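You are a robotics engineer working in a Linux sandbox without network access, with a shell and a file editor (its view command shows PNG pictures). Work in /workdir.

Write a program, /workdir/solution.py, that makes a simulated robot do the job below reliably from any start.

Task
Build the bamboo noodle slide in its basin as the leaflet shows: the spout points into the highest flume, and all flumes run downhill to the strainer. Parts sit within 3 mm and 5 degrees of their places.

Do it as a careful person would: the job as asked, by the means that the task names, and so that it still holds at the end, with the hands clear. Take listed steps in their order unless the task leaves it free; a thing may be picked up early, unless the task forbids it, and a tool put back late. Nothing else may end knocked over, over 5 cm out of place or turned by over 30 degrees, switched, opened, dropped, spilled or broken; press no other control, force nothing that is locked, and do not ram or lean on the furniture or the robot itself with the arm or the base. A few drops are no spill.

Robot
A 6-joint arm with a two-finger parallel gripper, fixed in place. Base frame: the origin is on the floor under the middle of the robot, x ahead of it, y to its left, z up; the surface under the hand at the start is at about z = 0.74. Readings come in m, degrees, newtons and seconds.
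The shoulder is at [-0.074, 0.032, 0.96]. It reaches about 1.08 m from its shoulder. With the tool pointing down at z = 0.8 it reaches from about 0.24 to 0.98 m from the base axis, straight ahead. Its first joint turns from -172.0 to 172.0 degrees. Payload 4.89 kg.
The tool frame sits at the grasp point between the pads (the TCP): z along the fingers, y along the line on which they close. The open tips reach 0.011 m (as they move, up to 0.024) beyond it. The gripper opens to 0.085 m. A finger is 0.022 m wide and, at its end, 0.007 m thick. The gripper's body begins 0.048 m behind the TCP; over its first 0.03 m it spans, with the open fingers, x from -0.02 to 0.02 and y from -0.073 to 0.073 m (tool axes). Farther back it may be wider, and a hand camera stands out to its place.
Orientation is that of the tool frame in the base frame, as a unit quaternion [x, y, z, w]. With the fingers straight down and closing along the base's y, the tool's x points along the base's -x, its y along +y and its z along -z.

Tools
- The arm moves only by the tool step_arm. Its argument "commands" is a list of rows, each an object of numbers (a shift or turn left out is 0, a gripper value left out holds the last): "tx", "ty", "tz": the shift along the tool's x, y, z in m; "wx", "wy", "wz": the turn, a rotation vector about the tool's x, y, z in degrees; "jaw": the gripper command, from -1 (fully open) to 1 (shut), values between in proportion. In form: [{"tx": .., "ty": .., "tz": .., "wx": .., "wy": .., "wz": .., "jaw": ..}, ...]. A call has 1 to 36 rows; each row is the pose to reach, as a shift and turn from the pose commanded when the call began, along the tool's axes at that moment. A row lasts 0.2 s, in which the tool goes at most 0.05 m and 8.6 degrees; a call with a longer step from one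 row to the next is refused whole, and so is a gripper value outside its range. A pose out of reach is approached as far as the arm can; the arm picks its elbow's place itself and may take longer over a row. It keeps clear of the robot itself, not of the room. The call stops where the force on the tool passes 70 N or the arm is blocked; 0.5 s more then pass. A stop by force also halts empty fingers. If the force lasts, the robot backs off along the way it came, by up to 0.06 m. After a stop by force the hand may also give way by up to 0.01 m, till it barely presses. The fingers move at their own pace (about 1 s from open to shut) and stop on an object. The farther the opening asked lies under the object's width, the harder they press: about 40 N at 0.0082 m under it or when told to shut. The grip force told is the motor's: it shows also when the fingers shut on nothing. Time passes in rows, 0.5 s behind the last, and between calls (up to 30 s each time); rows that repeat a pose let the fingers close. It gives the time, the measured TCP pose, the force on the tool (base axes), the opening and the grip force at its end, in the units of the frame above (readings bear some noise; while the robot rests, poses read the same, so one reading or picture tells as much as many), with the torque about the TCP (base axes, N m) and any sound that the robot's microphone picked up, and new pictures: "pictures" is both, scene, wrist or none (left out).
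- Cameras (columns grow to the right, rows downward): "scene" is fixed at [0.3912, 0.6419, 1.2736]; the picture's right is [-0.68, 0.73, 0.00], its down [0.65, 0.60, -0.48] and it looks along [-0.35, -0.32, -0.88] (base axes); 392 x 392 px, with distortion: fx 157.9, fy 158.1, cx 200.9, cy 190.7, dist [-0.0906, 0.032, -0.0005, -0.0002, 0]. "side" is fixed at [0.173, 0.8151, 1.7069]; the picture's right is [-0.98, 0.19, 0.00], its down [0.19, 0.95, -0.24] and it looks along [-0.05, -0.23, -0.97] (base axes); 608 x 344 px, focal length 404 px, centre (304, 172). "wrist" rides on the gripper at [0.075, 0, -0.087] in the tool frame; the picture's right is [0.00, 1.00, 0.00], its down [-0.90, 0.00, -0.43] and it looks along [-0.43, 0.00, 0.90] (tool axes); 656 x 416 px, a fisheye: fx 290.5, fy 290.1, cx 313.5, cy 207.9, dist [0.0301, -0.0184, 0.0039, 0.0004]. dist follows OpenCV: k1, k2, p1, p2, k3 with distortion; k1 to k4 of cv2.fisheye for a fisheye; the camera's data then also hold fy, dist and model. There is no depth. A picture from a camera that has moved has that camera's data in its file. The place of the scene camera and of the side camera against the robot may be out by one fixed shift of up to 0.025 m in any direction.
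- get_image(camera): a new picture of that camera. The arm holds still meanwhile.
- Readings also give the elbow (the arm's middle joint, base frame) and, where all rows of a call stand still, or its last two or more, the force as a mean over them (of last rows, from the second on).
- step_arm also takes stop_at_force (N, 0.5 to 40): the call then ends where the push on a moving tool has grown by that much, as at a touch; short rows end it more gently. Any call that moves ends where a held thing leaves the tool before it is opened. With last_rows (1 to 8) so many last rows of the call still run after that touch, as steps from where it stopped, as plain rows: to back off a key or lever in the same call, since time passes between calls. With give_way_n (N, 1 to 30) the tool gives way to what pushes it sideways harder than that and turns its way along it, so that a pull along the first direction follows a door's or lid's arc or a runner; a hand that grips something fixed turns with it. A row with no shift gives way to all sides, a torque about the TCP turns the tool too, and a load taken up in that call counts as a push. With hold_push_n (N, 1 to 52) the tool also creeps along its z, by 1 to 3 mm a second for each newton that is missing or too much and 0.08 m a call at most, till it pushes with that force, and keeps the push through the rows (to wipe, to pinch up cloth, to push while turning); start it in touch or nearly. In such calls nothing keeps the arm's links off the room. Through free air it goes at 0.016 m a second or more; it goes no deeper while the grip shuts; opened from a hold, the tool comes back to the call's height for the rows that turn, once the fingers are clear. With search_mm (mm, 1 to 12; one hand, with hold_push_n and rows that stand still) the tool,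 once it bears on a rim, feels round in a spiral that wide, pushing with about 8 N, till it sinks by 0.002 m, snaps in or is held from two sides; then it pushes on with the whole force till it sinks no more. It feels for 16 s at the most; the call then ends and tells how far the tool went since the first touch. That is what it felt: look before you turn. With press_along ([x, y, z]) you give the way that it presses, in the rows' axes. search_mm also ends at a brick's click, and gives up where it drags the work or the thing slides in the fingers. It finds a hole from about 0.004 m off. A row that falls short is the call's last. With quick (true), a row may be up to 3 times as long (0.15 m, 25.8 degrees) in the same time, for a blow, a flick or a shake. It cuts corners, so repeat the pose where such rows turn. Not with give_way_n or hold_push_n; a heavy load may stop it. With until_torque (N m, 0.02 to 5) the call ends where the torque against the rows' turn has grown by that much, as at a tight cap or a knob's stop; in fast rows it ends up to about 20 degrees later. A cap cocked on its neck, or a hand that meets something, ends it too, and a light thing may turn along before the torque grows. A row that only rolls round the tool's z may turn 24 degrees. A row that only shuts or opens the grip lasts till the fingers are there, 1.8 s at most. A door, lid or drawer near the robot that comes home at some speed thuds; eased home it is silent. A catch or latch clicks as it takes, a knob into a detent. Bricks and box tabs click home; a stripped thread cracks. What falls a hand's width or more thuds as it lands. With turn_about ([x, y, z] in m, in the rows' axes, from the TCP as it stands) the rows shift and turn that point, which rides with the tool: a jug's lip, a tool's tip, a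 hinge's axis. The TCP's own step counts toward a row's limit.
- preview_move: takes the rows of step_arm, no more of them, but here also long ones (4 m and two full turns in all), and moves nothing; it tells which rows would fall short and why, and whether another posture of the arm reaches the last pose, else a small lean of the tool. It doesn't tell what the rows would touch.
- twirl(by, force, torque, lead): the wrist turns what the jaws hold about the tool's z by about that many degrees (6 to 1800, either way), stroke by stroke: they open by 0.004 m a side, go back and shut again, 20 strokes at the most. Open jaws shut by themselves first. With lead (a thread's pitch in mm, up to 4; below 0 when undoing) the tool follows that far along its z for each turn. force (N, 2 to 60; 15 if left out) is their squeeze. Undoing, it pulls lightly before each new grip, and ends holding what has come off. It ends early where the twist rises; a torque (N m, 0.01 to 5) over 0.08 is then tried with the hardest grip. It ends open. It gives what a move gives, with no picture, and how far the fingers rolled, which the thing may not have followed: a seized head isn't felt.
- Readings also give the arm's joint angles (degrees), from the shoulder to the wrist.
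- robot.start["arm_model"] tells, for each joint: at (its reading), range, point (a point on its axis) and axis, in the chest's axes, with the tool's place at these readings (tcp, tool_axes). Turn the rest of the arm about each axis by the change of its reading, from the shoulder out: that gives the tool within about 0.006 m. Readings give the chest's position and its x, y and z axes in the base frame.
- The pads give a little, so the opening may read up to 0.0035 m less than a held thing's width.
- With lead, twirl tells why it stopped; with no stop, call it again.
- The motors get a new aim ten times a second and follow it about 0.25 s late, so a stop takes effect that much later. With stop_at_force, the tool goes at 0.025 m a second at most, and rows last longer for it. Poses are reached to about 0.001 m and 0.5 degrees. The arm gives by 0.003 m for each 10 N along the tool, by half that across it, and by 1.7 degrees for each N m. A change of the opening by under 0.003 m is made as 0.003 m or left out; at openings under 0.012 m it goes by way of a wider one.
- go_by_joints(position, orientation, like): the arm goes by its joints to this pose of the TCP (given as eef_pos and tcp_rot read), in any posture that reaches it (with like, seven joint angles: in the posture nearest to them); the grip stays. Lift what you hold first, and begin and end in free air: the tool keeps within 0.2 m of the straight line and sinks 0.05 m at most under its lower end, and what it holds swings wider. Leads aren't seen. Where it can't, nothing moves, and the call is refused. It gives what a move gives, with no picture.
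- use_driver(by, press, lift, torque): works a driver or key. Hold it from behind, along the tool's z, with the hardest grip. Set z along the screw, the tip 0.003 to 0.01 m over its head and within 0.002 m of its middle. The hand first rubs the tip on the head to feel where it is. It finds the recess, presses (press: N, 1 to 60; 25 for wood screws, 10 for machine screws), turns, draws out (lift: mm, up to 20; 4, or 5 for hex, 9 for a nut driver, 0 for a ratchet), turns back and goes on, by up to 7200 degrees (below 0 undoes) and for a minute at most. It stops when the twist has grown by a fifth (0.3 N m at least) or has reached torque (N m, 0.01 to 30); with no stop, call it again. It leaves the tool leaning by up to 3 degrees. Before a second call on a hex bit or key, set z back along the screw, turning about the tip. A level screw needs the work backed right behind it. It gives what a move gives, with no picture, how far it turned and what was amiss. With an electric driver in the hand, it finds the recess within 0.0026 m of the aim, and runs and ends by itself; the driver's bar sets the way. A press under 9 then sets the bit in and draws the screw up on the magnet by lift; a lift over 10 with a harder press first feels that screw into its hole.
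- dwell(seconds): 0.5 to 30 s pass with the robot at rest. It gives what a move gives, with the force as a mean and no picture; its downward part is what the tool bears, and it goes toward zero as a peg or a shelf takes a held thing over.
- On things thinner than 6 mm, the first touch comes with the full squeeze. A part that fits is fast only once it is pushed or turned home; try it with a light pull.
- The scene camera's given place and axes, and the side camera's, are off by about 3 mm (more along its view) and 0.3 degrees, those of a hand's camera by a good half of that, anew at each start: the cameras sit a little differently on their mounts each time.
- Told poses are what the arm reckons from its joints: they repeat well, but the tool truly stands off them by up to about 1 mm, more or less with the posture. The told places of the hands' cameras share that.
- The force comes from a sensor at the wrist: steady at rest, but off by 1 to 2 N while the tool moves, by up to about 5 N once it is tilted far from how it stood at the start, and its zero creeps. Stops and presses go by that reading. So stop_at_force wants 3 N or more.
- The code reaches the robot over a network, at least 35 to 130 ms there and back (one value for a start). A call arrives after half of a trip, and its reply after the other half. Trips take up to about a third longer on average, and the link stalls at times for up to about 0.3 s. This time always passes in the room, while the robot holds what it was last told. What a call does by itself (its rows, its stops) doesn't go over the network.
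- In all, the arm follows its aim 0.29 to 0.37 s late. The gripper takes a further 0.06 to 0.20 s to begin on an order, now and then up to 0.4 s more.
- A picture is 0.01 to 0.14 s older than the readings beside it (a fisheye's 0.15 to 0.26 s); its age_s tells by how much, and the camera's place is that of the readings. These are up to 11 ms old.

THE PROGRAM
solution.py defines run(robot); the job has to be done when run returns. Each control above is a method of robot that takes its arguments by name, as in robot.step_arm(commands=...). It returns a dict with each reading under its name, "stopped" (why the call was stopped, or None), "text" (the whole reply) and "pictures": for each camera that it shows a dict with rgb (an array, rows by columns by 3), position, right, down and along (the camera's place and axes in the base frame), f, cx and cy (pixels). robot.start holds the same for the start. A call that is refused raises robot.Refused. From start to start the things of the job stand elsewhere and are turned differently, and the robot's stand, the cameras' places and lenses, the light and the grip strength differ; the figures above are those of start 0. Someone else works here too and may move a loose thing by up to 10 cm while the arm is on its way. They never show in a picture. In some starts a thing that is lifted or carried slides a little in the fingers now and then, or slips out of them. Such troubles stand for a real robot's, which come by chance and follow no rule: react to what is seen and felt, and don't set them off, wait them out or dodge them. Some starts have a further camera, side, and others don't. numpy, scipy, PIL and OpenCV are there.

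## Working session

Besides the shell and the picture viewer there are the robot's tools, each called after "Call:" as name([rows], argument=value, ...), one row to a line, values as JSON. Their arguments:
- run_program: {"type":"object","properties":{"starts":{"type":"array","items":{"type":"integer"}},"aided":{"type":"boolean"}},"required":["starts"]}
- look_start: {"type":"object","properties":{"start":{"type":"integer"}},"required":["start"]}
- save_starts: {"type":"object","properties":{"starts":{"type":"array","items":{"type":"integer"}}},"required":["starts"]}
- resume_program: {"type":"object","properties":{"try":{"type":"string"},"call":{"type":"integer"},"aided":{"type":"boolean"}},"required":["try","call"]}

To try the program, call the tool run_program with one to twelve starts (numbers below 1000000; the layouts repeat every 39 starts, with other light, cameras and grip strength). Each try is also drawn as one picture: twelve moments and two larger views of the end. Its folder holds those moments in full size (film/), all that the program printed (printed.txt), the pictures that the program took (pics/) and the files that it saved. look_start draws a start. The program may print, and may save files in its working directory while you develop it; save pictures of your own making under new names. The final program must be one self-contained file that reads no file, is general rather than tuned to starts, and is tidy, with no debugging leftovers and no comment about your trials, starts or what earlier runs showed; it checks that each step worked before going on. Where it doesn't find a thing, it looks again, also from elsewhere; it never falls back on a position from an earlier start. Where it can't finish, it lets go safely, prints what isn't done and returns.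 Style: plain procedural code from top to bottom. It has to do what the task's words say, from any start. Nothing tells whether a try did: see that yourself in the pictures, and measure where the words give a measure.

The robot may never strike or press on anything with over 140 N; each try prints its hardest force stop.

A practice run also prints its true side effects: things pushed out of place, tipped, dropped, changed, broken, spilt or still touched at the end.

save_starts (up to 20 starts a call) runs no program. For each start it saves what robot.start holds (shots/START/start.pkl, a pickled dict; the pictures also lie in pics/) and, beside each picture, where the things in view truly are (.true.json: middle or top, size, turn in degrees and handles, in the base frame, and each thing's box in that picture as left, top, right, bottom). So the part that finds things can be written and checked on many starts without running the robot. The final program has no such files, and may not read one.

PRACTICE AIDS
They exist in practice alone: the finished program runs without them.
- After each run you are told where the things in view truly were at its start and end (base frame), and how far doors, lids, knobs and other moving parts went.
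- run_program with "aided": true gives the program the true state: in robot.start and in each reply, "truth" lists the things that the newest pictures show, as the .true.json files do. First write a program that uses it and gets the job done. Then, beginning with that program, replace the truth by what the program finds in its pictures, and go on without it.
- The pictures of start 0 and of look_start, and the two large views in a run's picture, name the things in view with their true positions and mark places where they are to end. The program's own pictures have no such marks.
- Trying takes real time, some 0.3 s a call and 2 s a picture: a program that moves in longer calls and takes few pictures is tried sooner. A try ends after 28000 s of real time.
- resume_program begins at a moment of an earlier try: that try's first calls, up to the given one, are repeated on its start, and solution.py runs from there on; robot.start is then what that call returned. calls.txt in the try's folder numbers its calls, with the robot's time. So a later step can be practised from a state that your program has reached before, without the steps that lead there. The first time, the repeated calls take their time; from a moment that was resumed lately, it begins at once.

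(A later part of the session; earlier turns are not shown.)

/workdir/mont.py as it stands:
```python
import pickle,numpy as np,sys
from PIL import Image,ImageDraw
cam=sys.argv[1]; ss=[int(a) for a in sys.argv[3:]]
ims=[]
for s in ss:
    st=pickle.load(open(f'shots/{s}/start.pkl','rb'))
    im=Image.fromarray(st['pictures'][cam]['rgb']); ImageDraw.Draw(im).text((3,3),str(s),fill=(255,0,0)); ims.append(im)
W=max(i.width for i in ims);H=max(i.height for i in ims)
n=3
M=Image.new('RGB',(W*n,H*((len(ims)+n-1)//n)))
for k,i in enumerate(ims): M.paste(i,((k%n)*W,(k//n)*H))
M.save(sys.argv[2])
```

View /workdir/v/a.png

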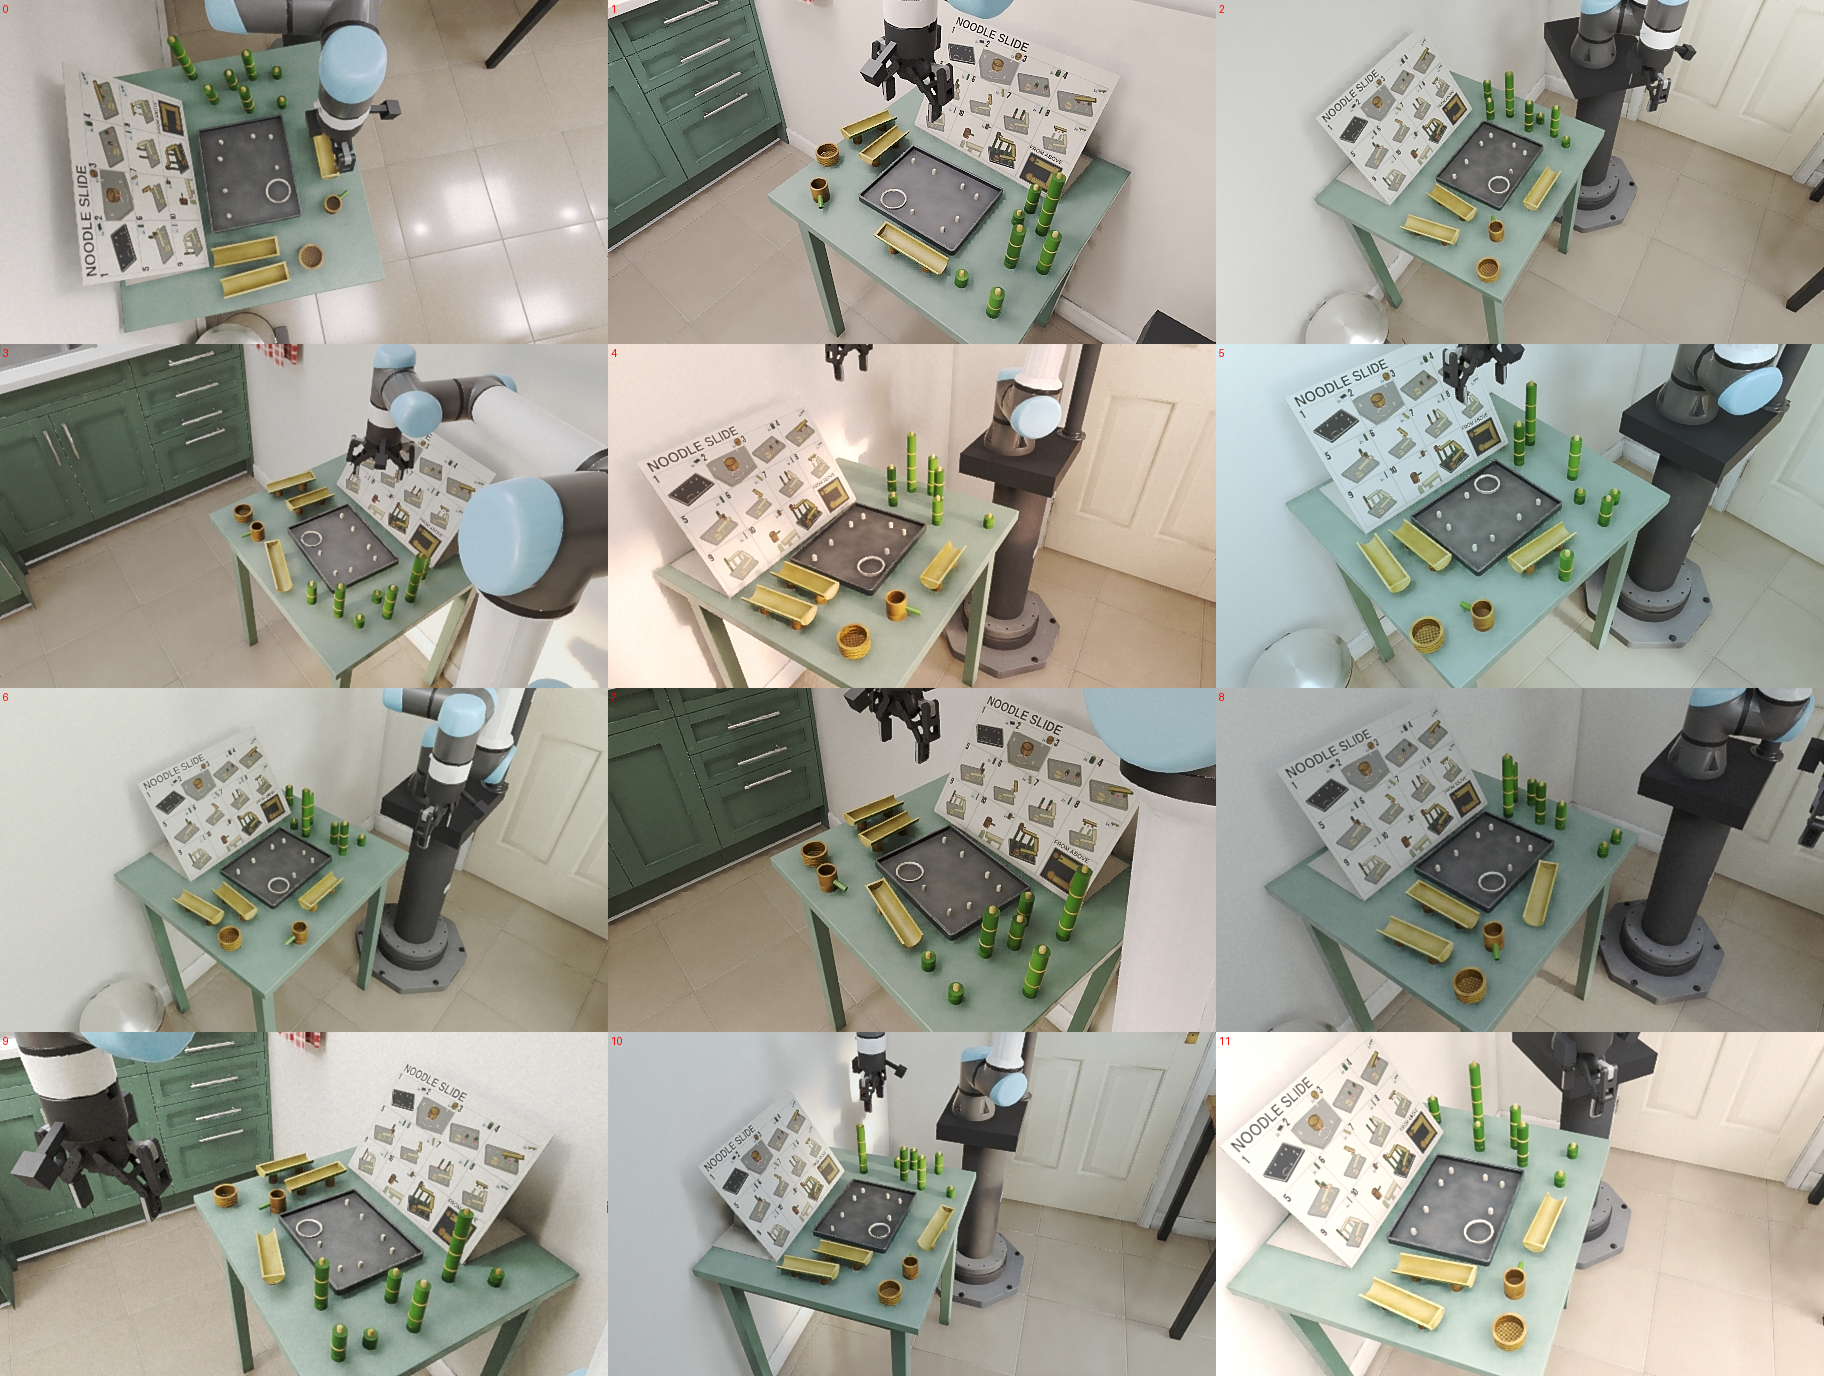

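View /workdir/v/b.png

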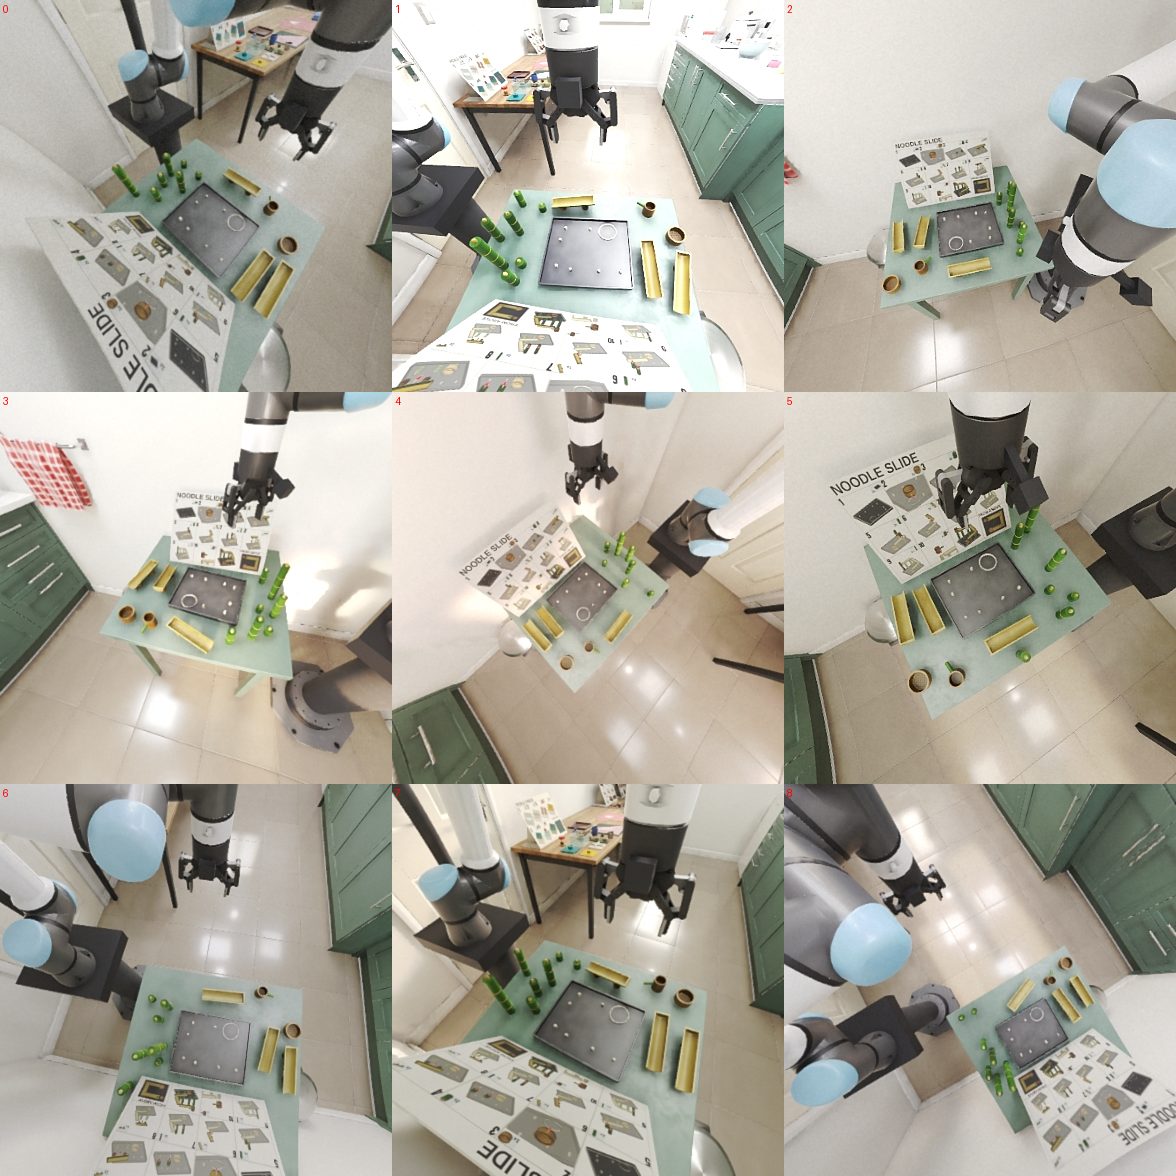

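```bash
cd /workdir; python3 mont.py wrist v/c.png 0 1 2 3 4 5 6 7 8; cat > tab2.py <<'E'
import pickle,json,glob,numpy as np
import sys
def things(s):
    T={}
    for f in sorted(glob.glob(f'shots/{s}/pics/*.true.json')):
        for t in json.load(open(f))['things']:
            T[(t['name'],tuple(t['centre']))]=t
    return list(T.values())
if __name__=='__main__':
  for s in range(39):
    T=things(s)
    out=[]
    for t in sorted(T,key=lambda t:t['name']):
        n=t['name']
        if 'flume' in n or 'cup' in n or 'strainer' in n:
            out.append('%s(%.2f,%.2f,%d,t%d)'%(n.split()[-1][:3],t['centre'][0],t['centre'][1],t['yaw'],t['tilt']))
    P=np.array([t['centre'][:2] for t in T if 'post' in t['name'] or 'riser' in t['name']])
    D=np.linalg.norm(P[:,None]-P[None],axis=2)+np.eye(len(P))*9
    r=[np.hypot(*t['centre'][:2]) for t in T if 'leaf' not in t['name']]
    print(s,' '.join(out),'minpost %.3f'%D.min(),'r %.2f %.2f'%(min(r),max(r)))
  print({(t['name'],tuple(t['size']),tuple(t['foot_top_z']),t['tilt']) for s in range(39) for t in things(s)})
E
python3 tab2.py
```

```text
0 flu(0.06,0.55,-91,t0) flu(0.29,0.75,-1,t0) flu(0.28,0.81,4,t0) str(0.14,0.79,-26,t0) cup(0.06,0.67,-150,t0) minpost 0.055 r 0.35 0.86
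1 flu(0.01,0.55,-84,t0) flu(0.21,0.79,4,t0) flu(0.24,0.87,-11,t0) str(0.10,0.89,52,t0) cup(-0.00,0.80,-131,t0) minpost 0.049 r 0.36 0.91
2 flu(0.39,0.47,-134,t0) flu(0.63,0.45,-55,t0) flu(0.70,0.52,-38,t0) str(0.58,0.66,-110,t0) cup(0.54,0.54,-92,t0) minpost 0.049 r 0.37 0.88
3 flu(0.46,0.55,-155,t0) flu(0.72,0.51,-47,t0) flu(0.79,0.58,119,t0) str(0.64,0.69,-132,t0) cup(0.57,0.65,119,t0) minpost 0.050 r 0.45 0.97
4 flu(-0.01,0.56,-86,t0) flu(0.21,0.75,-2,t0) flu(0.20,0.82,2,t0) str(0.04,0.81,86,t0) cup(0.01,0.70,-166,t0) minpost 0.054 r 0.33 0.85
5 flu(0.02,0.58,-92,t0) flu(0.20,0.74,1,t0) flu(0.21,0.82,-8,t0) str(0.04,0.85,-74,t0) cup(0.01,0.76,12,t0) minpost 0.069 r 0.35 0.85
6 flu(0.07,0.56,-88,t0) flu(0.22,0.74,-7,t0) flu(0.28,0.81,3,t0) str(0.15,0.82,-179,t0) cup(0.03,0.71,83,t0) minpost 0.052 r 0.33 0.86
7 flu(0.03,0.54,-100,t0) flu(0.17,0.74,6,t0) flu(0.19,0.82,2,t0) str(0.01,0.79,-81,t0) cup(-0.01,0.69,-75,t0) minpost 0.057 r 0.30 0.84
8 flu(0.16,0.62,110,t0) flu(0.30,0.76,-176,t0) flu(0.29,0.85,4,t0) str(0.15,0.87,148,t0) cup(0.17,0.77,134,t0) minpost 0.052 r 0.37 0.90
9 flu(0.40,0.47,26,t0) flu(0.68,0.45,131,t0) flu(0.71,0.54,-39,t0) str(0.57,0.64,-2,t0) cup(0.57,0.52,132,t0) minpost 0.060 r 0.36 0.89
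10 flu(0.03,0.62,80,t0) flu(0.23,0.79,-6,t0) flu(0.28,0.86,-1,t0) str(0.07,0.86,-177,t0) cup(0.06,0.76,-75,t0) minpost 0.052 r 0.35 0.90
11 flu(0.44,0.50,-137,t0) flu(0.68,0.51,-42,t0) flu(0.75,0.55,-55,t0) str(0.61,0.67,68,t0) cup(0.55,0.58,-132,t0) minpost 0.062 r 0.43 0.93
12 flu(0.11,0.46,-97,t0) flu(0.28,0.76,-5,t0) flu(0.35,0.82,-2,t0) str(0.18,0.84,88,t0) cup(0.11,0.75,-104,t0) minpost 0.052 r 0.34 0.89
13 flu(0.02,0.60,-87,t0) flu(0.20,0.79,0,t0) flu(0.26,0.87,-1,t0) str(-0.02,0.82,-38,t0) cup(0.02,0.72,150,t0) minpost 0.062 r 0.37 0.91
14 flu(0.34,0.40,-136,t0) flu(0.69,0.44,-47,t0) flu(0.72,0.52,134,t0) str(0.51,0.56,-32,t0) cup(0.43,0.50,-140,t0) minpost 0.052 r 0.37 0.89
15 flu(0.01,0.65,-89,t0) flu(0.18,0.82,169,t0) flu(0.20,0.91,3,t0) str(0.00,0.90,89,t0) cup(0.05,0.83,-176,t0) minpost 0.062 r 0.40 0.93
16 flu(0.01,0.67,-89,t0) flu(0.20,0.85,3,t0) flu(0.20,0.92,2,t0) str(0.01,0.91,-176,t0) cup(-0.02,0.81,16,t0) minpost 0.058 r 0.42 0.94
17 flu(0.08,0.56,-87,t0) flu(0.21,0.79,-8,t0) flu(0.23,0.87,-2,t0) str(0.03,0.84,-176,t0) cup(0.01,0.72,-93,t0) minpost 0.060 r 0.43 0.90
18 flu(0.09,0.53,-90,t0) flu(0.23,0.74,-14,t0) flu(0.34,0.82,2,t0) str(0.12,0.83,-65,t0) cup(0.10,0.66,46,t0) minpost 0.049 r 0.33 0.89
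19 flu(0.00,0.51,-89,t0) flu(0.20,0.73,0,t0) flu(0.20,0.82,6,t0) str(0.02,0.78,-173,t0) cup(0.03,0.70,9,t0) minpost 0.058 r 0.31 0.84
20 flu(0.05,0.57,-125,t0) flu(0.27,0.79,-12,t0) flu(0.17,0.87,-3,t0) str(0.04,0.87,0,t0) cup(0.07,0.76,-128,t0) minpost 0.045 r 0.35 0.89
21 flu(0.07,0.55,-98,t0) flu(0.18,0.73,17,t0) flu(0.26,0.82,-6,t0) str(0.11,0.85,-153,t0) cup(0.04,0.69,-89,t0) minpost 0.059 r 0.32 0.86
22 flu(0.06,0.54,-101,t0) flu(0.27,0.73,-8,t0) flu(0.26,0.80,-3,t0) str(0.11,0.83,-63,t0) cup(0.06,0.73,-54,t0) minpost 0.074 r 0.28 0.84
23 flu(0.06,0.64,-98,t0) flu(0.24,0.80,-3,t0) flu(0.23,0.87,-2,t0) str(0.08,0.85,89,t0) cup(0.04,0.78,172,t0) minpost 0.056 r 0.38 0.90
24 flu(0.11,0.55,-98,t0) flu(0.30,0.72,4,t0) flu(0.29,0.80,10,t0) str(0.10,0.81,-94,t0) cup(0.09,0.71,80,t0) minpost 0.063 r 0.35 0.85
25 flu(0.01,0.59,-84,t0) flu(0.20,0.79,0,t0) flu(0.16,0.87,10,t0) str(0.03,0.82,-82,t0) cup(0.01,0.73,-158,t0) minpost 0.052 r 0.36 0.88
26 flu(0.34,0.43,-137,t0) flu(0.64,0.40,-41,t0) flu(0.74,0.41,-55,t0) str(0.54,0.61,-56,t0) cup(0.45,0.52,76,t0) minpost 0.057 r 0.25 0.85
27 flu(0.00,0.63,73,t0) flu(0.15,0.85,-6,t0) flu(0.22,0.94,-5,t0) str(0.00,0.88,-92,t0) cup(0.01,0.79,-154,t0) minpost 0.059 r 0.39 0.96
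28 flu(0.15,0.55,-84,t0) flu(0.34,0.75,4,t0) flu(0.42,0.82,-7,t0) str(0.20,0.81,-22,t0) cup(0.14,0.71,66,t0) minpost 0.054 r 0.40 0.92
29 flu(0.36,0.42,-133,t0) flu(0.60,0.46,-43,t0) flu(0.66,0.51,-45,t0) str(0.52,0.60,-143,t0) cup(0.46,0.53,-147,t0) minpost 0.052 r 0.26 0.83
30 flu(0.11,0.57,105,t0) flu(0.31,0.75,-4,t0) flu(0.31,0.82,-2,t0) str(0.17,0.77,-82,t0) cup(0.07,0.70,-56,t0) minpost 0.068 r 0.30 0.87
31 flu(0.36,0.43,-125,t0) flu(0.65,0.39,-38,t0) flu(0.69,0.46,-41,t0) str(0.57,0.54,40,t0) cup(0.48,0.51,-100,t0) minpost 0.060 r 0.34 0.83
32 flu(0.12,0.49,-93,t0) flu(0.32,0.74,-178,t0) flu(0.28,0.81,3,t0) str(0.12,0.80,146,t0) cup(0.10,0.68,0,t0) minpost 0.059 r 0.30 0.86
33 flu(0.02,0.58,103,t0) flu(0.24,0.82,8,t0) flu(0.19,0.92,4,t0) str(0.01,0.91,-105,t0) cup(-0.00,0.81,-58,t0) minpost 0.053 r 0.39 0.94
34 flu(0.11,0.59,-102,t0) flu(0.29,0.79,0,t0) flu(0.22,0.86,-6,t0) str(0.09,0.85,136,t0) cup(0.09,0.75,-96,t0) minpost 0.061 r 0.39 0.88
35 flu(0.06,0.56,-95,t0) flu(0.23,0.79,5,t0) flu(0.22,0.87,-1,t0) str(0.07,0.90,51,t0) cup(0.05,0.77,56,t0) minpost 0.047 r 0.35 0.90
36 flu(0.05,0.58,-77,t0) flu(0.22,0.74,-2,t0) flu(0.26,0.81,-8,t0) str(0.12,0.83,-111,t0) cup(0.05,0.74,128,t0) minpost 0.053 r 0.35 0.85
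37 flu(0.06,0.50,-70,t0) flu(0.24,0.74,-3,t0) flu(0.26,0.82,-8,t0) str(0.13,0.86,-54,t0) cup(0.07,0.64,-61,t0) minpost 0.050 r 0.37 0.87
38 flu(0.10,0.52,-93,t0) flu(0.30,0.75,6,t0) flu(0.29,0.82,-2,t0) str(0.09,0.81,76,t0) cup(0.09,0.72,29,t0) minpost 0.055 r 0.33 0.87
{('short bamboo post', (0.026, 0.026, 0.039), (0.74, 0.779), 0), ('tall bamboo post', (0.026, 0.026, 0.123), (0.74, 0.863), 0), ('bamboo flume', (0.15, 0.042, 0.05), (0.74, 0.79), 0), ('spout cup', (0.069, 0.04, 0.046), (0.74, 0.786), 0), ('somen slide basin', (0.258, 0.214, 0.021), (0.74, 0.761), 0), ('slide leaflet', (0.42, 0.193, 0.265), (0.74, 1.005), 0), ('noodle strainer', (0.056, 0.056, 0.034), (0.74, 0.774), 0), ('bamboo riser', (0.026, 0.026, 0.179), (0.74, 0.919), 0), ('medium bamboo post', (0.026, 0.026, 0.081), (0.74, 0.821), 0)}
```

View /workdir/v/c.png

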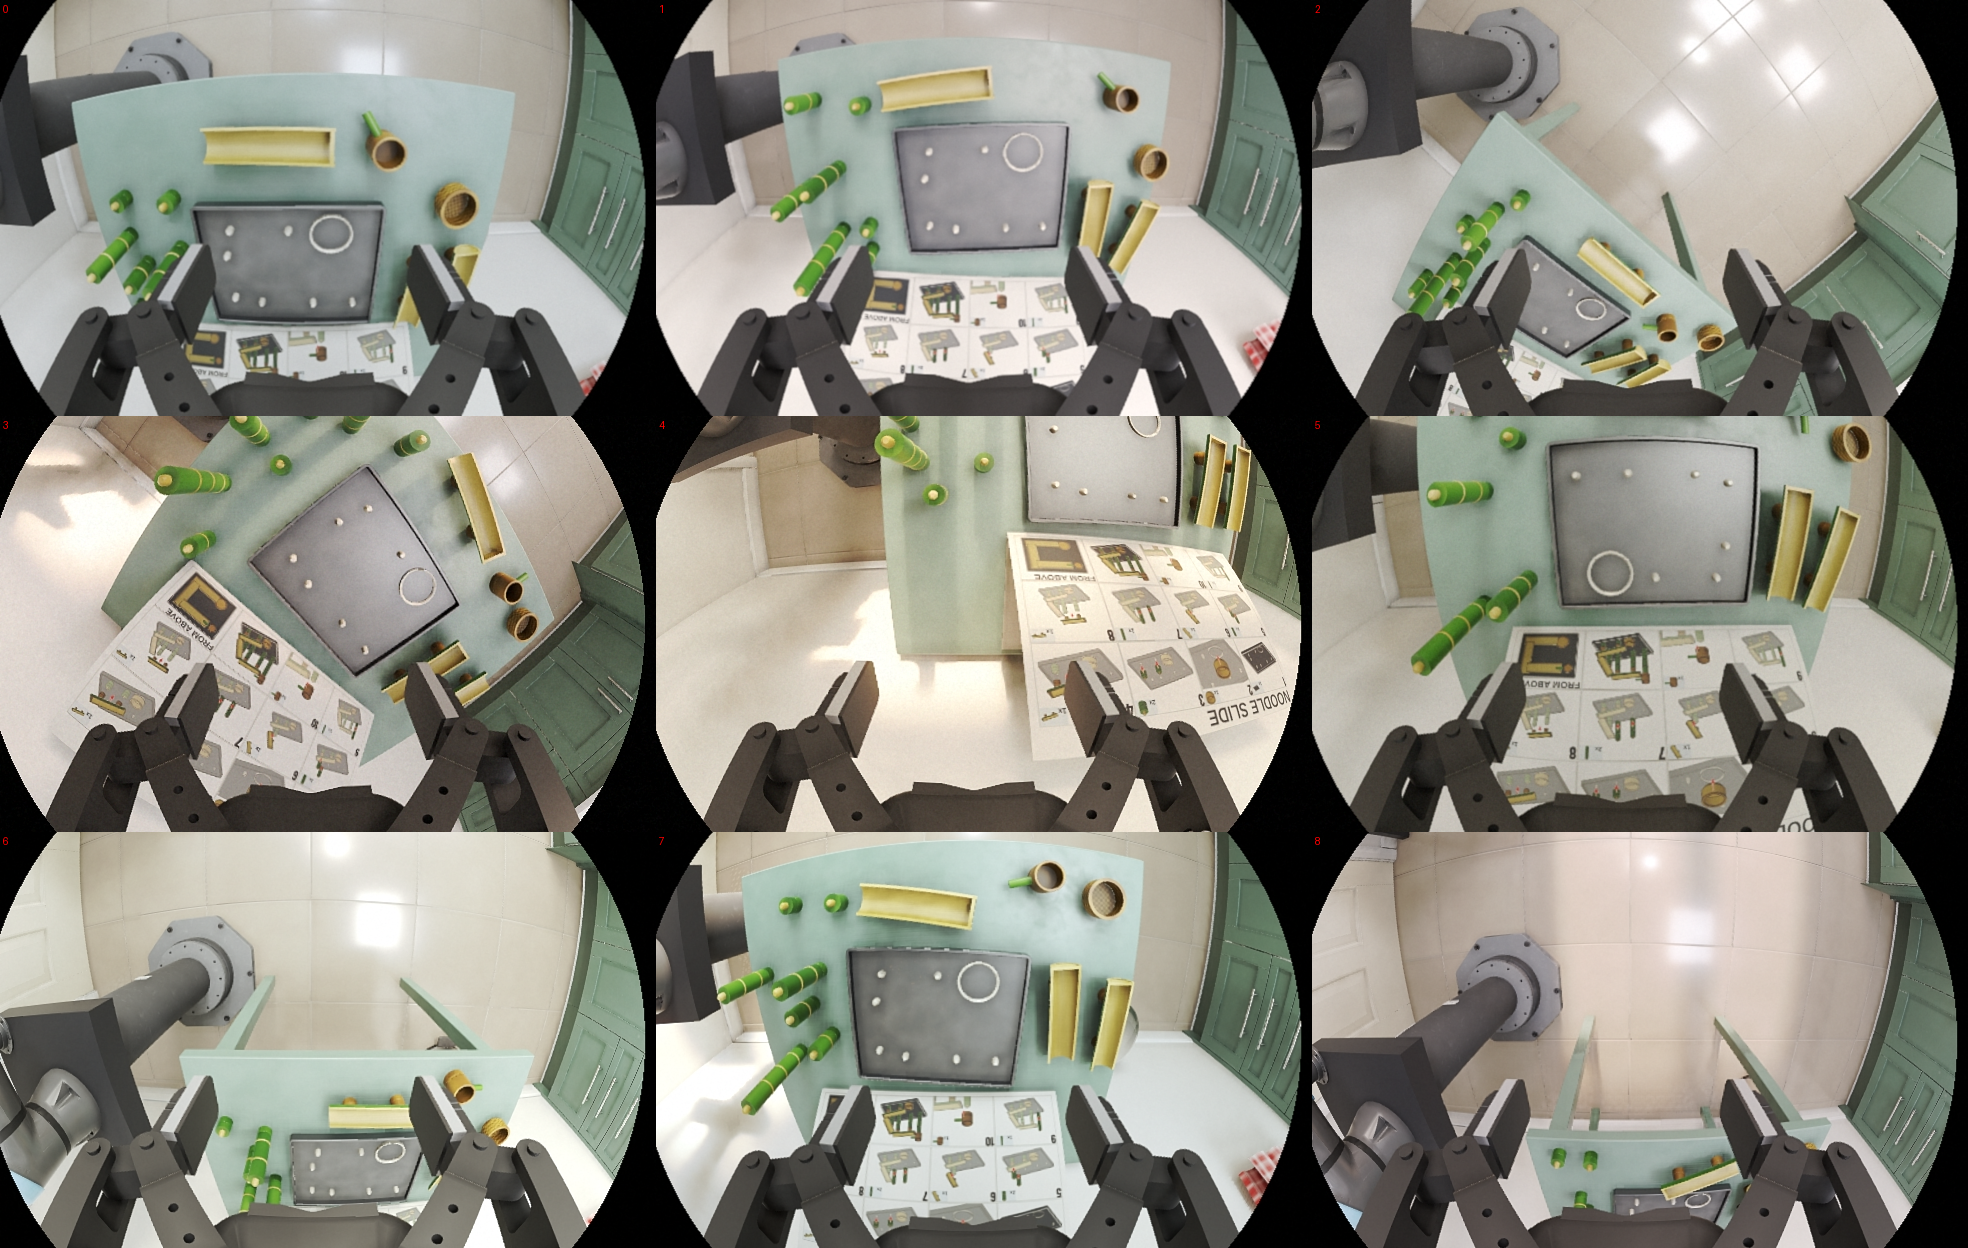

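```bash
cd /workdir; cat > solution.py <<'E'
import numpy as np, pickle
from scipy.spatial.transform import Rotation as Rot
LOG=[]
S={}
def move(robot,p,R,jaw=None,pic=None,step=0.04,**kw):
    p=np.array(p,float)
    p0,R0=S['p'],S['R']
    d=R0.T@(p-p0); w=Rot.from_matrix(R0.T@R).as_rotvec(degrees=True)
    n=int(max(1,np.ceil(np.linalg.norm(d)/step),np.ceil(np.linalg.norm(w)/8)))
    rows=[]
    for i in range(1,n+1):
        a=d*i/n;b=w*i/n
        r=dict(tx=a[0],ty=a[1],tz=a[2],wx=b[0],wy=b[1],wz=b[2])
        if jaw is not None:r['jaw']=jaw
        rows.append({k:float(v) for k,v in r.items()})
    rows+= [rows[-1]]*2
    if pic: kw['pictures']=pic
    o=robot.step_arm(commands=rows,**kw)
    S['p'],S['R']=p,R
    print('err',np.round((np.array(o['eef_pos'])-p)*1000,1),np.round(Rot.from_matrix(R.T@Rot.from_quat(o['tcp_rot']).as_matrix()).as_rotvec(degrees=True),2),o['stopped'],o['joint angles'],o['time_s'])
    LOG.append(o)
    return o
D=np.diag([-1.,1,-1])
def run(robot):
    S['p']=np.array(robot.start['eef_pos']);S['R']=Rot.from_quat(robot.start['tcp_rot']).as_matrix()
    move(robot,[0.15,0.56,1.05],D)
    n=np.array([-0.81,0,0.586]); up=np.array([0.586,0,0.81])
    R=Rot.from_euler('y',-45,degrees=True).as_matrix()@D
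    c=np.array([0.48,0.556,0.873])
    o=move(robot,c+n*0.16+up*0.10,R,pic='wrist')
    print(o['text'])
    for v in (0.15,0.06,-0.01):
        for u in (0.14,0.045,-0.045,-0.14):
            move(robot,c+n*0.05+up*v+np.array([0,u,0]),R,pic='wrist')
    move(robot,[0.25,0.56,1.0],R)
    move(robot,[0.25,0.56,1.0],D,pic='wrist')
    move(robot,[0.28,0.56,0.88],D,pic='wrist')
    move(robot,[0.25,0.56,0.82],D,pic='wrist')
    move(robot,[0.13,0.545,0.83],D,pic='wrist')
    move(robot,[0.13,0.68,0.83],D,pic='wrist')
    move(robot,[0.2,0.79,0.83],D,pic='wrist')
    move(robot,[0.34,0.79,0.85],D,pic='wrist')
    move(robot,[0.2,0.6,0.95],D)
    move(robot,[0.2,0.36,0.95],D,pic='wrist')
    move(robot,[0.05,0.545,0.95],D)
    for a in (30,55):
        R=Rot.from_euler('y',-a,degrees=True).as_matrix()@D
        move(robot,[0.02,0.545,0.84 if a==30 else 0.81],R,pic='wrist')
        move(robot,[0.0,0.68,0.84 if a==30 else 0.81],R,pic='wrist')
    pickle.dump(LOG,open('log.pkl','wb'))
E
```

```text
(no output)
```

Call:
run_program(starts=[0], aided=true)

```text
start 0: the program ran to its end; ended at 58 s after 29 calls; force stops 0; side effects: none; picture: runs/004_start0/film.png
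truly, at the start (base frame, m): somen slide basin middle [0.252, 0.562, 0.75], turned -90.0 degrees; short bamboo post middle [0.14, 0.401, 0.759], turned 100.0 degrees; short bamboo post middle [0.139, 0.319, 0.759], turned 142.0 degrees; bamboo flume middle [0.063, 0.545, 0.765], turned -91.0 degrees; medium bamboo post middle [0.254, 0.328, 0.78], turned 179.0 degrees; medium bamboo post middle [0.308, 0.357, 0.78], turned 116.0 degrees; bamboo flume middle [0.286, 0.749, 0.765], turned -1.0 degrees; tall bamboo post middle [0.223, 0.398, 0.801], turned -73.0 degrees; tall bamboo post middle [0.202, 0.31, 0.801], turned -63.0 degrees; bamboo flume middle [0.275, 0.813, 0.765], turned 4.0 degrees; bamboo riser middle [0.353, 0.279, 0.829], turned -66.0 degrees; spout cup middle [0.058, 0.673, 0.763], turned -150.0 degrees; noodle strainer middle [0.143, 0.787, 0.757], turned -26.0 degrees; slide leaflet middle [0.48, 0.556, 0.873], turned -88.0 degrees
truly, at the end (base frame, m): somen slide basin middle [0.252, 0.562, 0.75], turned -90.0 degrees; short bamboo post middle [0.14, 0.401, 0.759], turned 100.0 degrees; short bamboo post middle [0.139, 0.319, 0.759], turned 142.0 degrees; bamboo flume middle [0.063, 0.545, 0.765], turned -91.0 degrees; medium bamboo post middle [0.254, 0.328, 0.78], turned 179.0 degrees; medium bamboo post middle [0.308, 0.357, 0.78], turned 116.0 degrees; bamboo flume middle [0.286, 0.749, 0.765], turned -1.0 degrees; tall bamboo post middle [0.223, 0.398, 0.801], turned -73.0 degrees; tall bamboo post middle [0.202, 0.31, 0.801], turned -63.0 degrees; bamboo flume middle [0.275, 0.813, 0.765], turned 4.0 degrees; bamboo riser middle [0.353, 0.279, 0.829], turned -66.0 degrees; spout cup middle [0.058, 0.673, 0.763], turned -150.0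 degrees; noodle strainer middle [0.143, 0.787, 0.757], turned -26.0 degrees
42.2, 0.0, 66.8, 137.9, 126.2, 47.1] 6.3
err [-0.3  0.2  0.6] [-0.26 -0.03 -0.02] None [52.2, 31.5, 0.0, 85.7, 148.9, 123.9, 42.3] 8.1
err [0.1 0.2 0.6] [-0.11 -0.03  0.04] None [46.8, 22.7, 0.0, 100.3, 157.5, 120.9, 36.9] 9.8
err [0.  0.2 0.6] [-0.11 -0.03  0.04] None [39.3, 13.9, 0.0, 113.5, 165.3, 116.5, 30.0] 11.5
err [ 0.1 -0.   0.1] [-0.11 -0.03  0.04] None [60.2, 43.5, 0.0, 75.6, 145.7, 127.8, 50.9] 14.2
err [ 0.1 -0.1  0.5] [-0.11 -0.03  0.04] None [56.0, 33.8, 0.0, 93.9, 157.1, 125.8, 46.2] 16.0
err [-0.2  0.2  0.6] [-0.11 -0.03  0.04] None [50.8, 25.7, 0.0, 108.6, 166.8, 123.1, 40.8] 17.7
err [-0.3  0.1  0.5] [-0.11 -0.03  0.04] None [43.5, 17.9, 0.0, 122.3, 176.2, 119.0, 33.8] 19.4
err [0.3 0.4 0.6] [-0.11 -0.03  0.04] None [63.1, 45.9, 0.0, 80.4, 150.7, 129.0, 54.2] 22.1
err [0.6 0.3 0.9] [-0.11 -0.03  0.04] None [59.1, 37.0, 0.0, 98.5, 162.8, 127.3, 49.7] 23.9
err [0.3 0.4 0.5] [-0.11 -0.03  0.04] None [54.3, 29.9, 0.0, 113.3, 173.6, 124.9, 44.4] 25.6
err [ 0.1  0.2 -0.2] [-0.11 -0.03  0.04] None [47.2, 23.2, 0.0, 127.4, 185.0, 121.1, 37.3] 27.3
err [ 0.   0.  -0.1] [-0.15 -0.03 -0.06] None [74.2, 16.9, 0.0, 107.6, 139.9, 132.9, 68.0] 29.9
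err [ 0.2  0.1 -0.1] [-0.23 -0.11 -0.23] None [58.1, 14.3, 0.0, 95.1, 109.6, 90.0, 58.0] 32.2
err [-0.1 -0.1  0.3] [ 0.    0.   -0.23] None [55.7, 23.2, 0.0, 102.4, 125.6, 90.0, 55.5] 34.1
err [ 0.2 -0.2  0.4] [ 0.    0.   -0.23] None [58.1, 27.5, 0.0, 107.0, 134.5, 90.0, 58.0] 35.6
err [ 0.4 -0.1  0.3] [ 0.    0.   -0.23] None [68.5, 22.1, 0.0, 113.8, 135.9, 90.0, 68.4] 37.5
err [ 0.1 -0.2  0.2] [ 0.    0.   -0.23] None [72.8, 36.4, 0.0, 89.4, 125.8, 90.0, 72.7] 39.5
err [ 0.4 -0.2  0.2] [ 0.    0.   -0.23] None [70.3, 51.1, 0.0, 62.1, 113.2, 90.0, 70.2] 41.4
err [-0.1 -0.4  0. ] [ 0.    0.   -0.23] None [61.3, 55.6, 0.0, 50.5, 106.0, 90.0, 61.1] 43.3
err [ 0.2 -0.4  0.4] [ 0.    0.   -0.23] None [64.3, 20.2, 0.0, 95.0, 115.1, 90.0, 64.1] 45.8
err [-0.1 -0.3  0.1] [ 0.    0.   -0.23] None [48.4, -11.4, 0.0, 129.5, 118.1, 90.0, 48.3] 48.1
err [-0.3 -0.4 -0.1] [ 0.    0.   -0.23] None [76.8, 11.2, 0.0, 107.0, 118.1, 90.0, 76.7] 50.4
err [0.1 0.1 0.3] [ 0.06 -0.13  0.22] None [92.8, 26.2, 0.0, 111.2, 135.6, 120.1, 93.5] 52.4
err [-0.2 -0.3  0.3] [ 0.14 -0.13  0.08] None [94.0, 40.2, 0.0, 85.8, 123.6, 120.0, 94.8] 54.3
err [ 0.3 -0.3  0.4] [-0.15 -0.03  0.21] None [100.6, 37.6, 0.0, 107.8, 130.9, 143.7, 108.1] 56.2
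err [ 0.2 -0.6  0.1] [-0.05 -0.03  0.15] None [100.2, 49.8, 0.0, 82.0, 117.7, 143.7, 107.5] 58.1
```

```bash
cd /workdir; ls runs/004_start0 runs/004_start0/pics; head -30 runs/004_start0/printed.txt; cat runs/004_start0/calls.txt | head -5; cat > vis.py <<'E'
import numpy as np, cv2, pickle
def project(c,P):
    P=np.asarray(P,float); d=P-c['position']
    x=d@c['right'];y=d@c['down'];z=d@c['along']
    fy=c.get('fy',c['f'])
    if c.get('model')=='fisheye':
        r=np.hypot(x,y)+1e-12; t=np.arctan2(r,z); k=c['dist']; t2=t*t
        s=t*(1+t2*(k[0]+t2*(k[1]+t2*(k[2]+t2*k[3]))))/r
        return np.stack([c['cx']+c['f']*x*s,c['cy']+fy*y*s],-1)
    x=x/z;y=y/z
    if 'dist' in c:
        k1,k2,p1,p2,k3=c['dist']; r2=x*x+y*y; s=1+r2*(k1+r2*(k2+r2*k3))
        x,y=x*s+2*p1*x*y+p2*(r2+2*x*x),y*s+p1*(r2+2*y*y)+2*p2*x*y
    return np.stack([c['cx']+c['f']*x,c['cy']+fy*y],-1)
def rectify(c,o,u,v,w,h,res):
    a,b=np.meshgrid(np.arange(w)*res,np.arange(h)*res)
    P=np.asarray(o)+a[...,None]*np.asarray(u)+b[...,None]*np.asarray(v)
    m=project(c,P).astype(np.float32)
    return cv2.remap(c['rgb'],m[...,0],m[...,1],cv2.INTER_CUBIC),m
E
python3 - <<'E'
import pickle,numpy as np
from PIL import Image
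L=pickle.load(open('runs/004_start0/log.pkl','rb'))
P=[o['pictures']['wrist'] for o in L if o.get('pictures')]
print(len(P))
M=Image.new('RGB',(656*3,416*2))
for k,i in enumerate([0,1,2,5,9,12]): M.paste(Image.fromarray(P[i]['rgb'][::-1,::-1]),((k%3)*656,(k//3)*416))
M.save('v/a.png')
E
```

```text
runs/004_start0:
calls.txt
film
film.png
log.pkl
pics
printed.txt
solution.py

runs/004_start0/pics:
000_scene.json
000_scene.png
000_side.json
000_side.png
000_wrist.json
000_wrist.png
002_wrist.json
002_wrist.png
003_wrist.json
003_wrist.png
005_wrist.json
005_wrist.png
006_wrist.json
006_wrist.png
007_wrist.json
007_wrist.png
009_wrist.json
009_wrist.png
010_wrist.json
010_wrist.png
011_wrist.json
011_wrist.png
013_wrist.json
013_wrist.png
014_wrist.json
014_wrist.png
015_wrist.json
015_wrist.png
017_wrist.json
017_wrist.png
018_wrist.json
018_wrist.png
021_wrist.json
021_wrist.png
022_wrist.json
022_wrist.png
023_wrist.json
023_wrist.png
025_wrist.json
025_wrist.png
026_wrist.json
026_wrist.png
027_wrist.json
027_wrist.png
029_wrist.json
029_wrist.png
031_wrist.json
031_wrist.png
034_wrist.json
034_wrist.png
035_wrist.json
035_wrist.png
037_wrist.json
037_wrist.png
038_wrist.json
038_wrist.png
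err [ 0.3 -0.7  0.2] [0. 0. 0.] None [67.2, 9.3, 0.0, 93.6, 102.8, 90.0, 67.1] 1.7
err [ 0.2 -0.5  0.4] [-0.11 -0.03  0.04] None [58.9, 18.5, 0.0, 100.4, 146.4, 127.2, 49.5] 4.2
time_s: 4.2
eef_pos: [0.4092, 0.5555, 1.0482]
tcp_rot: [0.0, 0.924, 0.001, 0.383]
ft_force: [-0.5, 1.3, 1.0]
mean force: [0.26, 1.39, 1.19]
ft_torque: [-0.14, 0.09, -0.13]
gripper_width: 0.0851
grip_force: 0.0
joint angles: [58.9, 18.5, 0.0, 100.4, 146.4, 127.2, 49.5]
elbow: [0.124, 0.1191, 1.3632]
joints allow a turn about the tool's z of: [120.0, -220.0]
chest position: [0.0001, -0.0, 0.96]
chest axes: [[1.0, 0.0, 0.0], [0.0, 1.0, 0.0], [0.0, 0.0, 1.0]]
err [-0.4  0.1  0. ] [-0.11 -0.03  0.04] None [56.8, 42.2, 0.0, 66.8, 137.9, 126.2, 47.1] 6.3
err [-0.3  0.2  0.6] [-0.26 -0.03 -0.02] None [52.2, 31.5, 0.0, 85.7, 148.9, 123.9, 42.3] 8.1
err [0.1 0.2 0.6] [-0.11 -0.03  0.04] None [46.8, 22.7, 0.0, 100.3, 157.5, 120.9, 36.9] 9.8
err [0.  0.2 0.6] [-0.11 -0.03  0.04] None [39.3, 13.9, 0.0, 113.5, 165.3, 116.5, 30.0] 11.5
err [ 0.1 -0.   0.1] [-0.11 -0.03  0.04] None [60.2, 43.5, 0.0, 75.6, 145.7, 127.8, 50.9] 14.2
err [ 0.1 -0.1  0.5] [-0.11 -0.03  0.04] None [56.0, 33.8, 0.0, 93.9, 157.1, 125.8, 46.2] 16.0
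err [-0.2  0.2  0.6] [-0.11 -0.03  0.04] None [50.8, 25.7, 0.0, 108.6, 166.8, 123.1, 40.8] 17.7
err [-0.3  0.1  0.5] [-0.11 -0.03  0.04] None [43.5, 17.9, 0.0, 122.3, 176.2, 119.0, 33.8] 19.4
err [0.3 0.4 0.6] [-0.11 -0.03  0.04] None [63.1, 45.9, 0.0, 80.4, 150.7, 129.0, 54.2] 22.1
err [0.6 0.3 0.9] [-0.11 -0.03  0.04] None [59.1, 37.0, 0.0, 98.5, 162.8, 127.3, 49.7] 23.9
err [0.3 0.4 0.5] [-0.11 -0.03  0.04] None [54.3, 29.9, 0.0, 113.3, 173.6, 124.9, 44.4] 25.6
err [ 0.1  0.2 -0.2] [-0.11 -0.03  0.04] None [47.2, 23.2, 0.0, 127.4, 185.0, 121.1, 37.3] 27.3
err [ 0.   0.  -0.1] [-0.15 -0.03 -0.06] None [74.2, 16.9, 0.0, 107.6, 139.9, 132.9, 68.0] 29.9
err [ 0.2  0.1 -0.1] [-0.23 -0.11 -0.23] None [58.1, 14.3, 0.0, 95.1, 109.6, 90.0, 58.0] 32.2
err [-0.1 -0.1  0.3] [ 0.    0.   -0.23] None [55.7, 23.2, 0.0, 102.4, 125.6, 90.0, 55.5] 34.1
1 1.7 s step_arm
2 4.2 s step_arm
3 6.3 s step_arm
4 8.1 s step_arm
5 9.8 s step_arm
25
```

View /workdir/v/a.png

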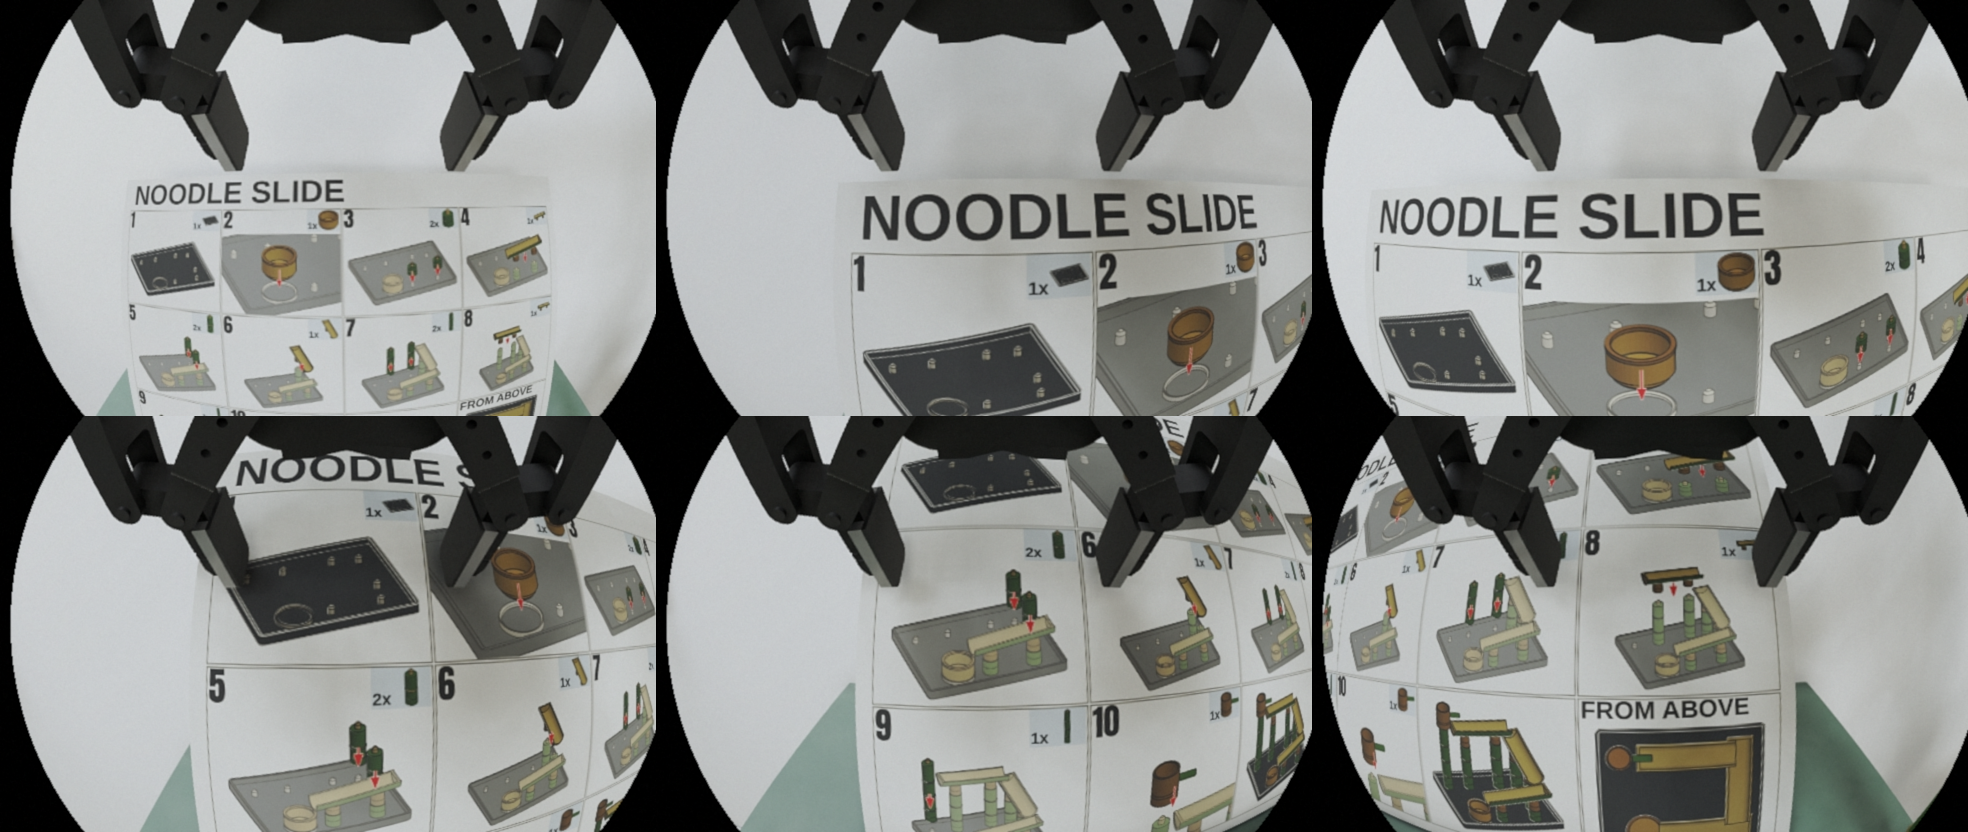

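```bash
cd /workdir; python3 - <<'E'
import pickle,numpy as np
from PIL import Image
L=pickle.load(open('runs/004_start0/log.pkl','rb'))
P=[o['pictures']['wrist'] for o in L if o.get('pictures')]
M=Image.new('RGB',(656*3,416*4))
for k,i in enumerate(range(13,25)): M.paste(Image.fromarray(P[i]['rgb']),((k%3)*656,(k//3)*416))
M.save('v/a.png')
Image.fromarray(P[12]['rgb'][::-1,::-1][130:,100:520]).resize((1680,1144),Image.BICUBIC).save('v/b.png')
E
```

```text
(no output)
```

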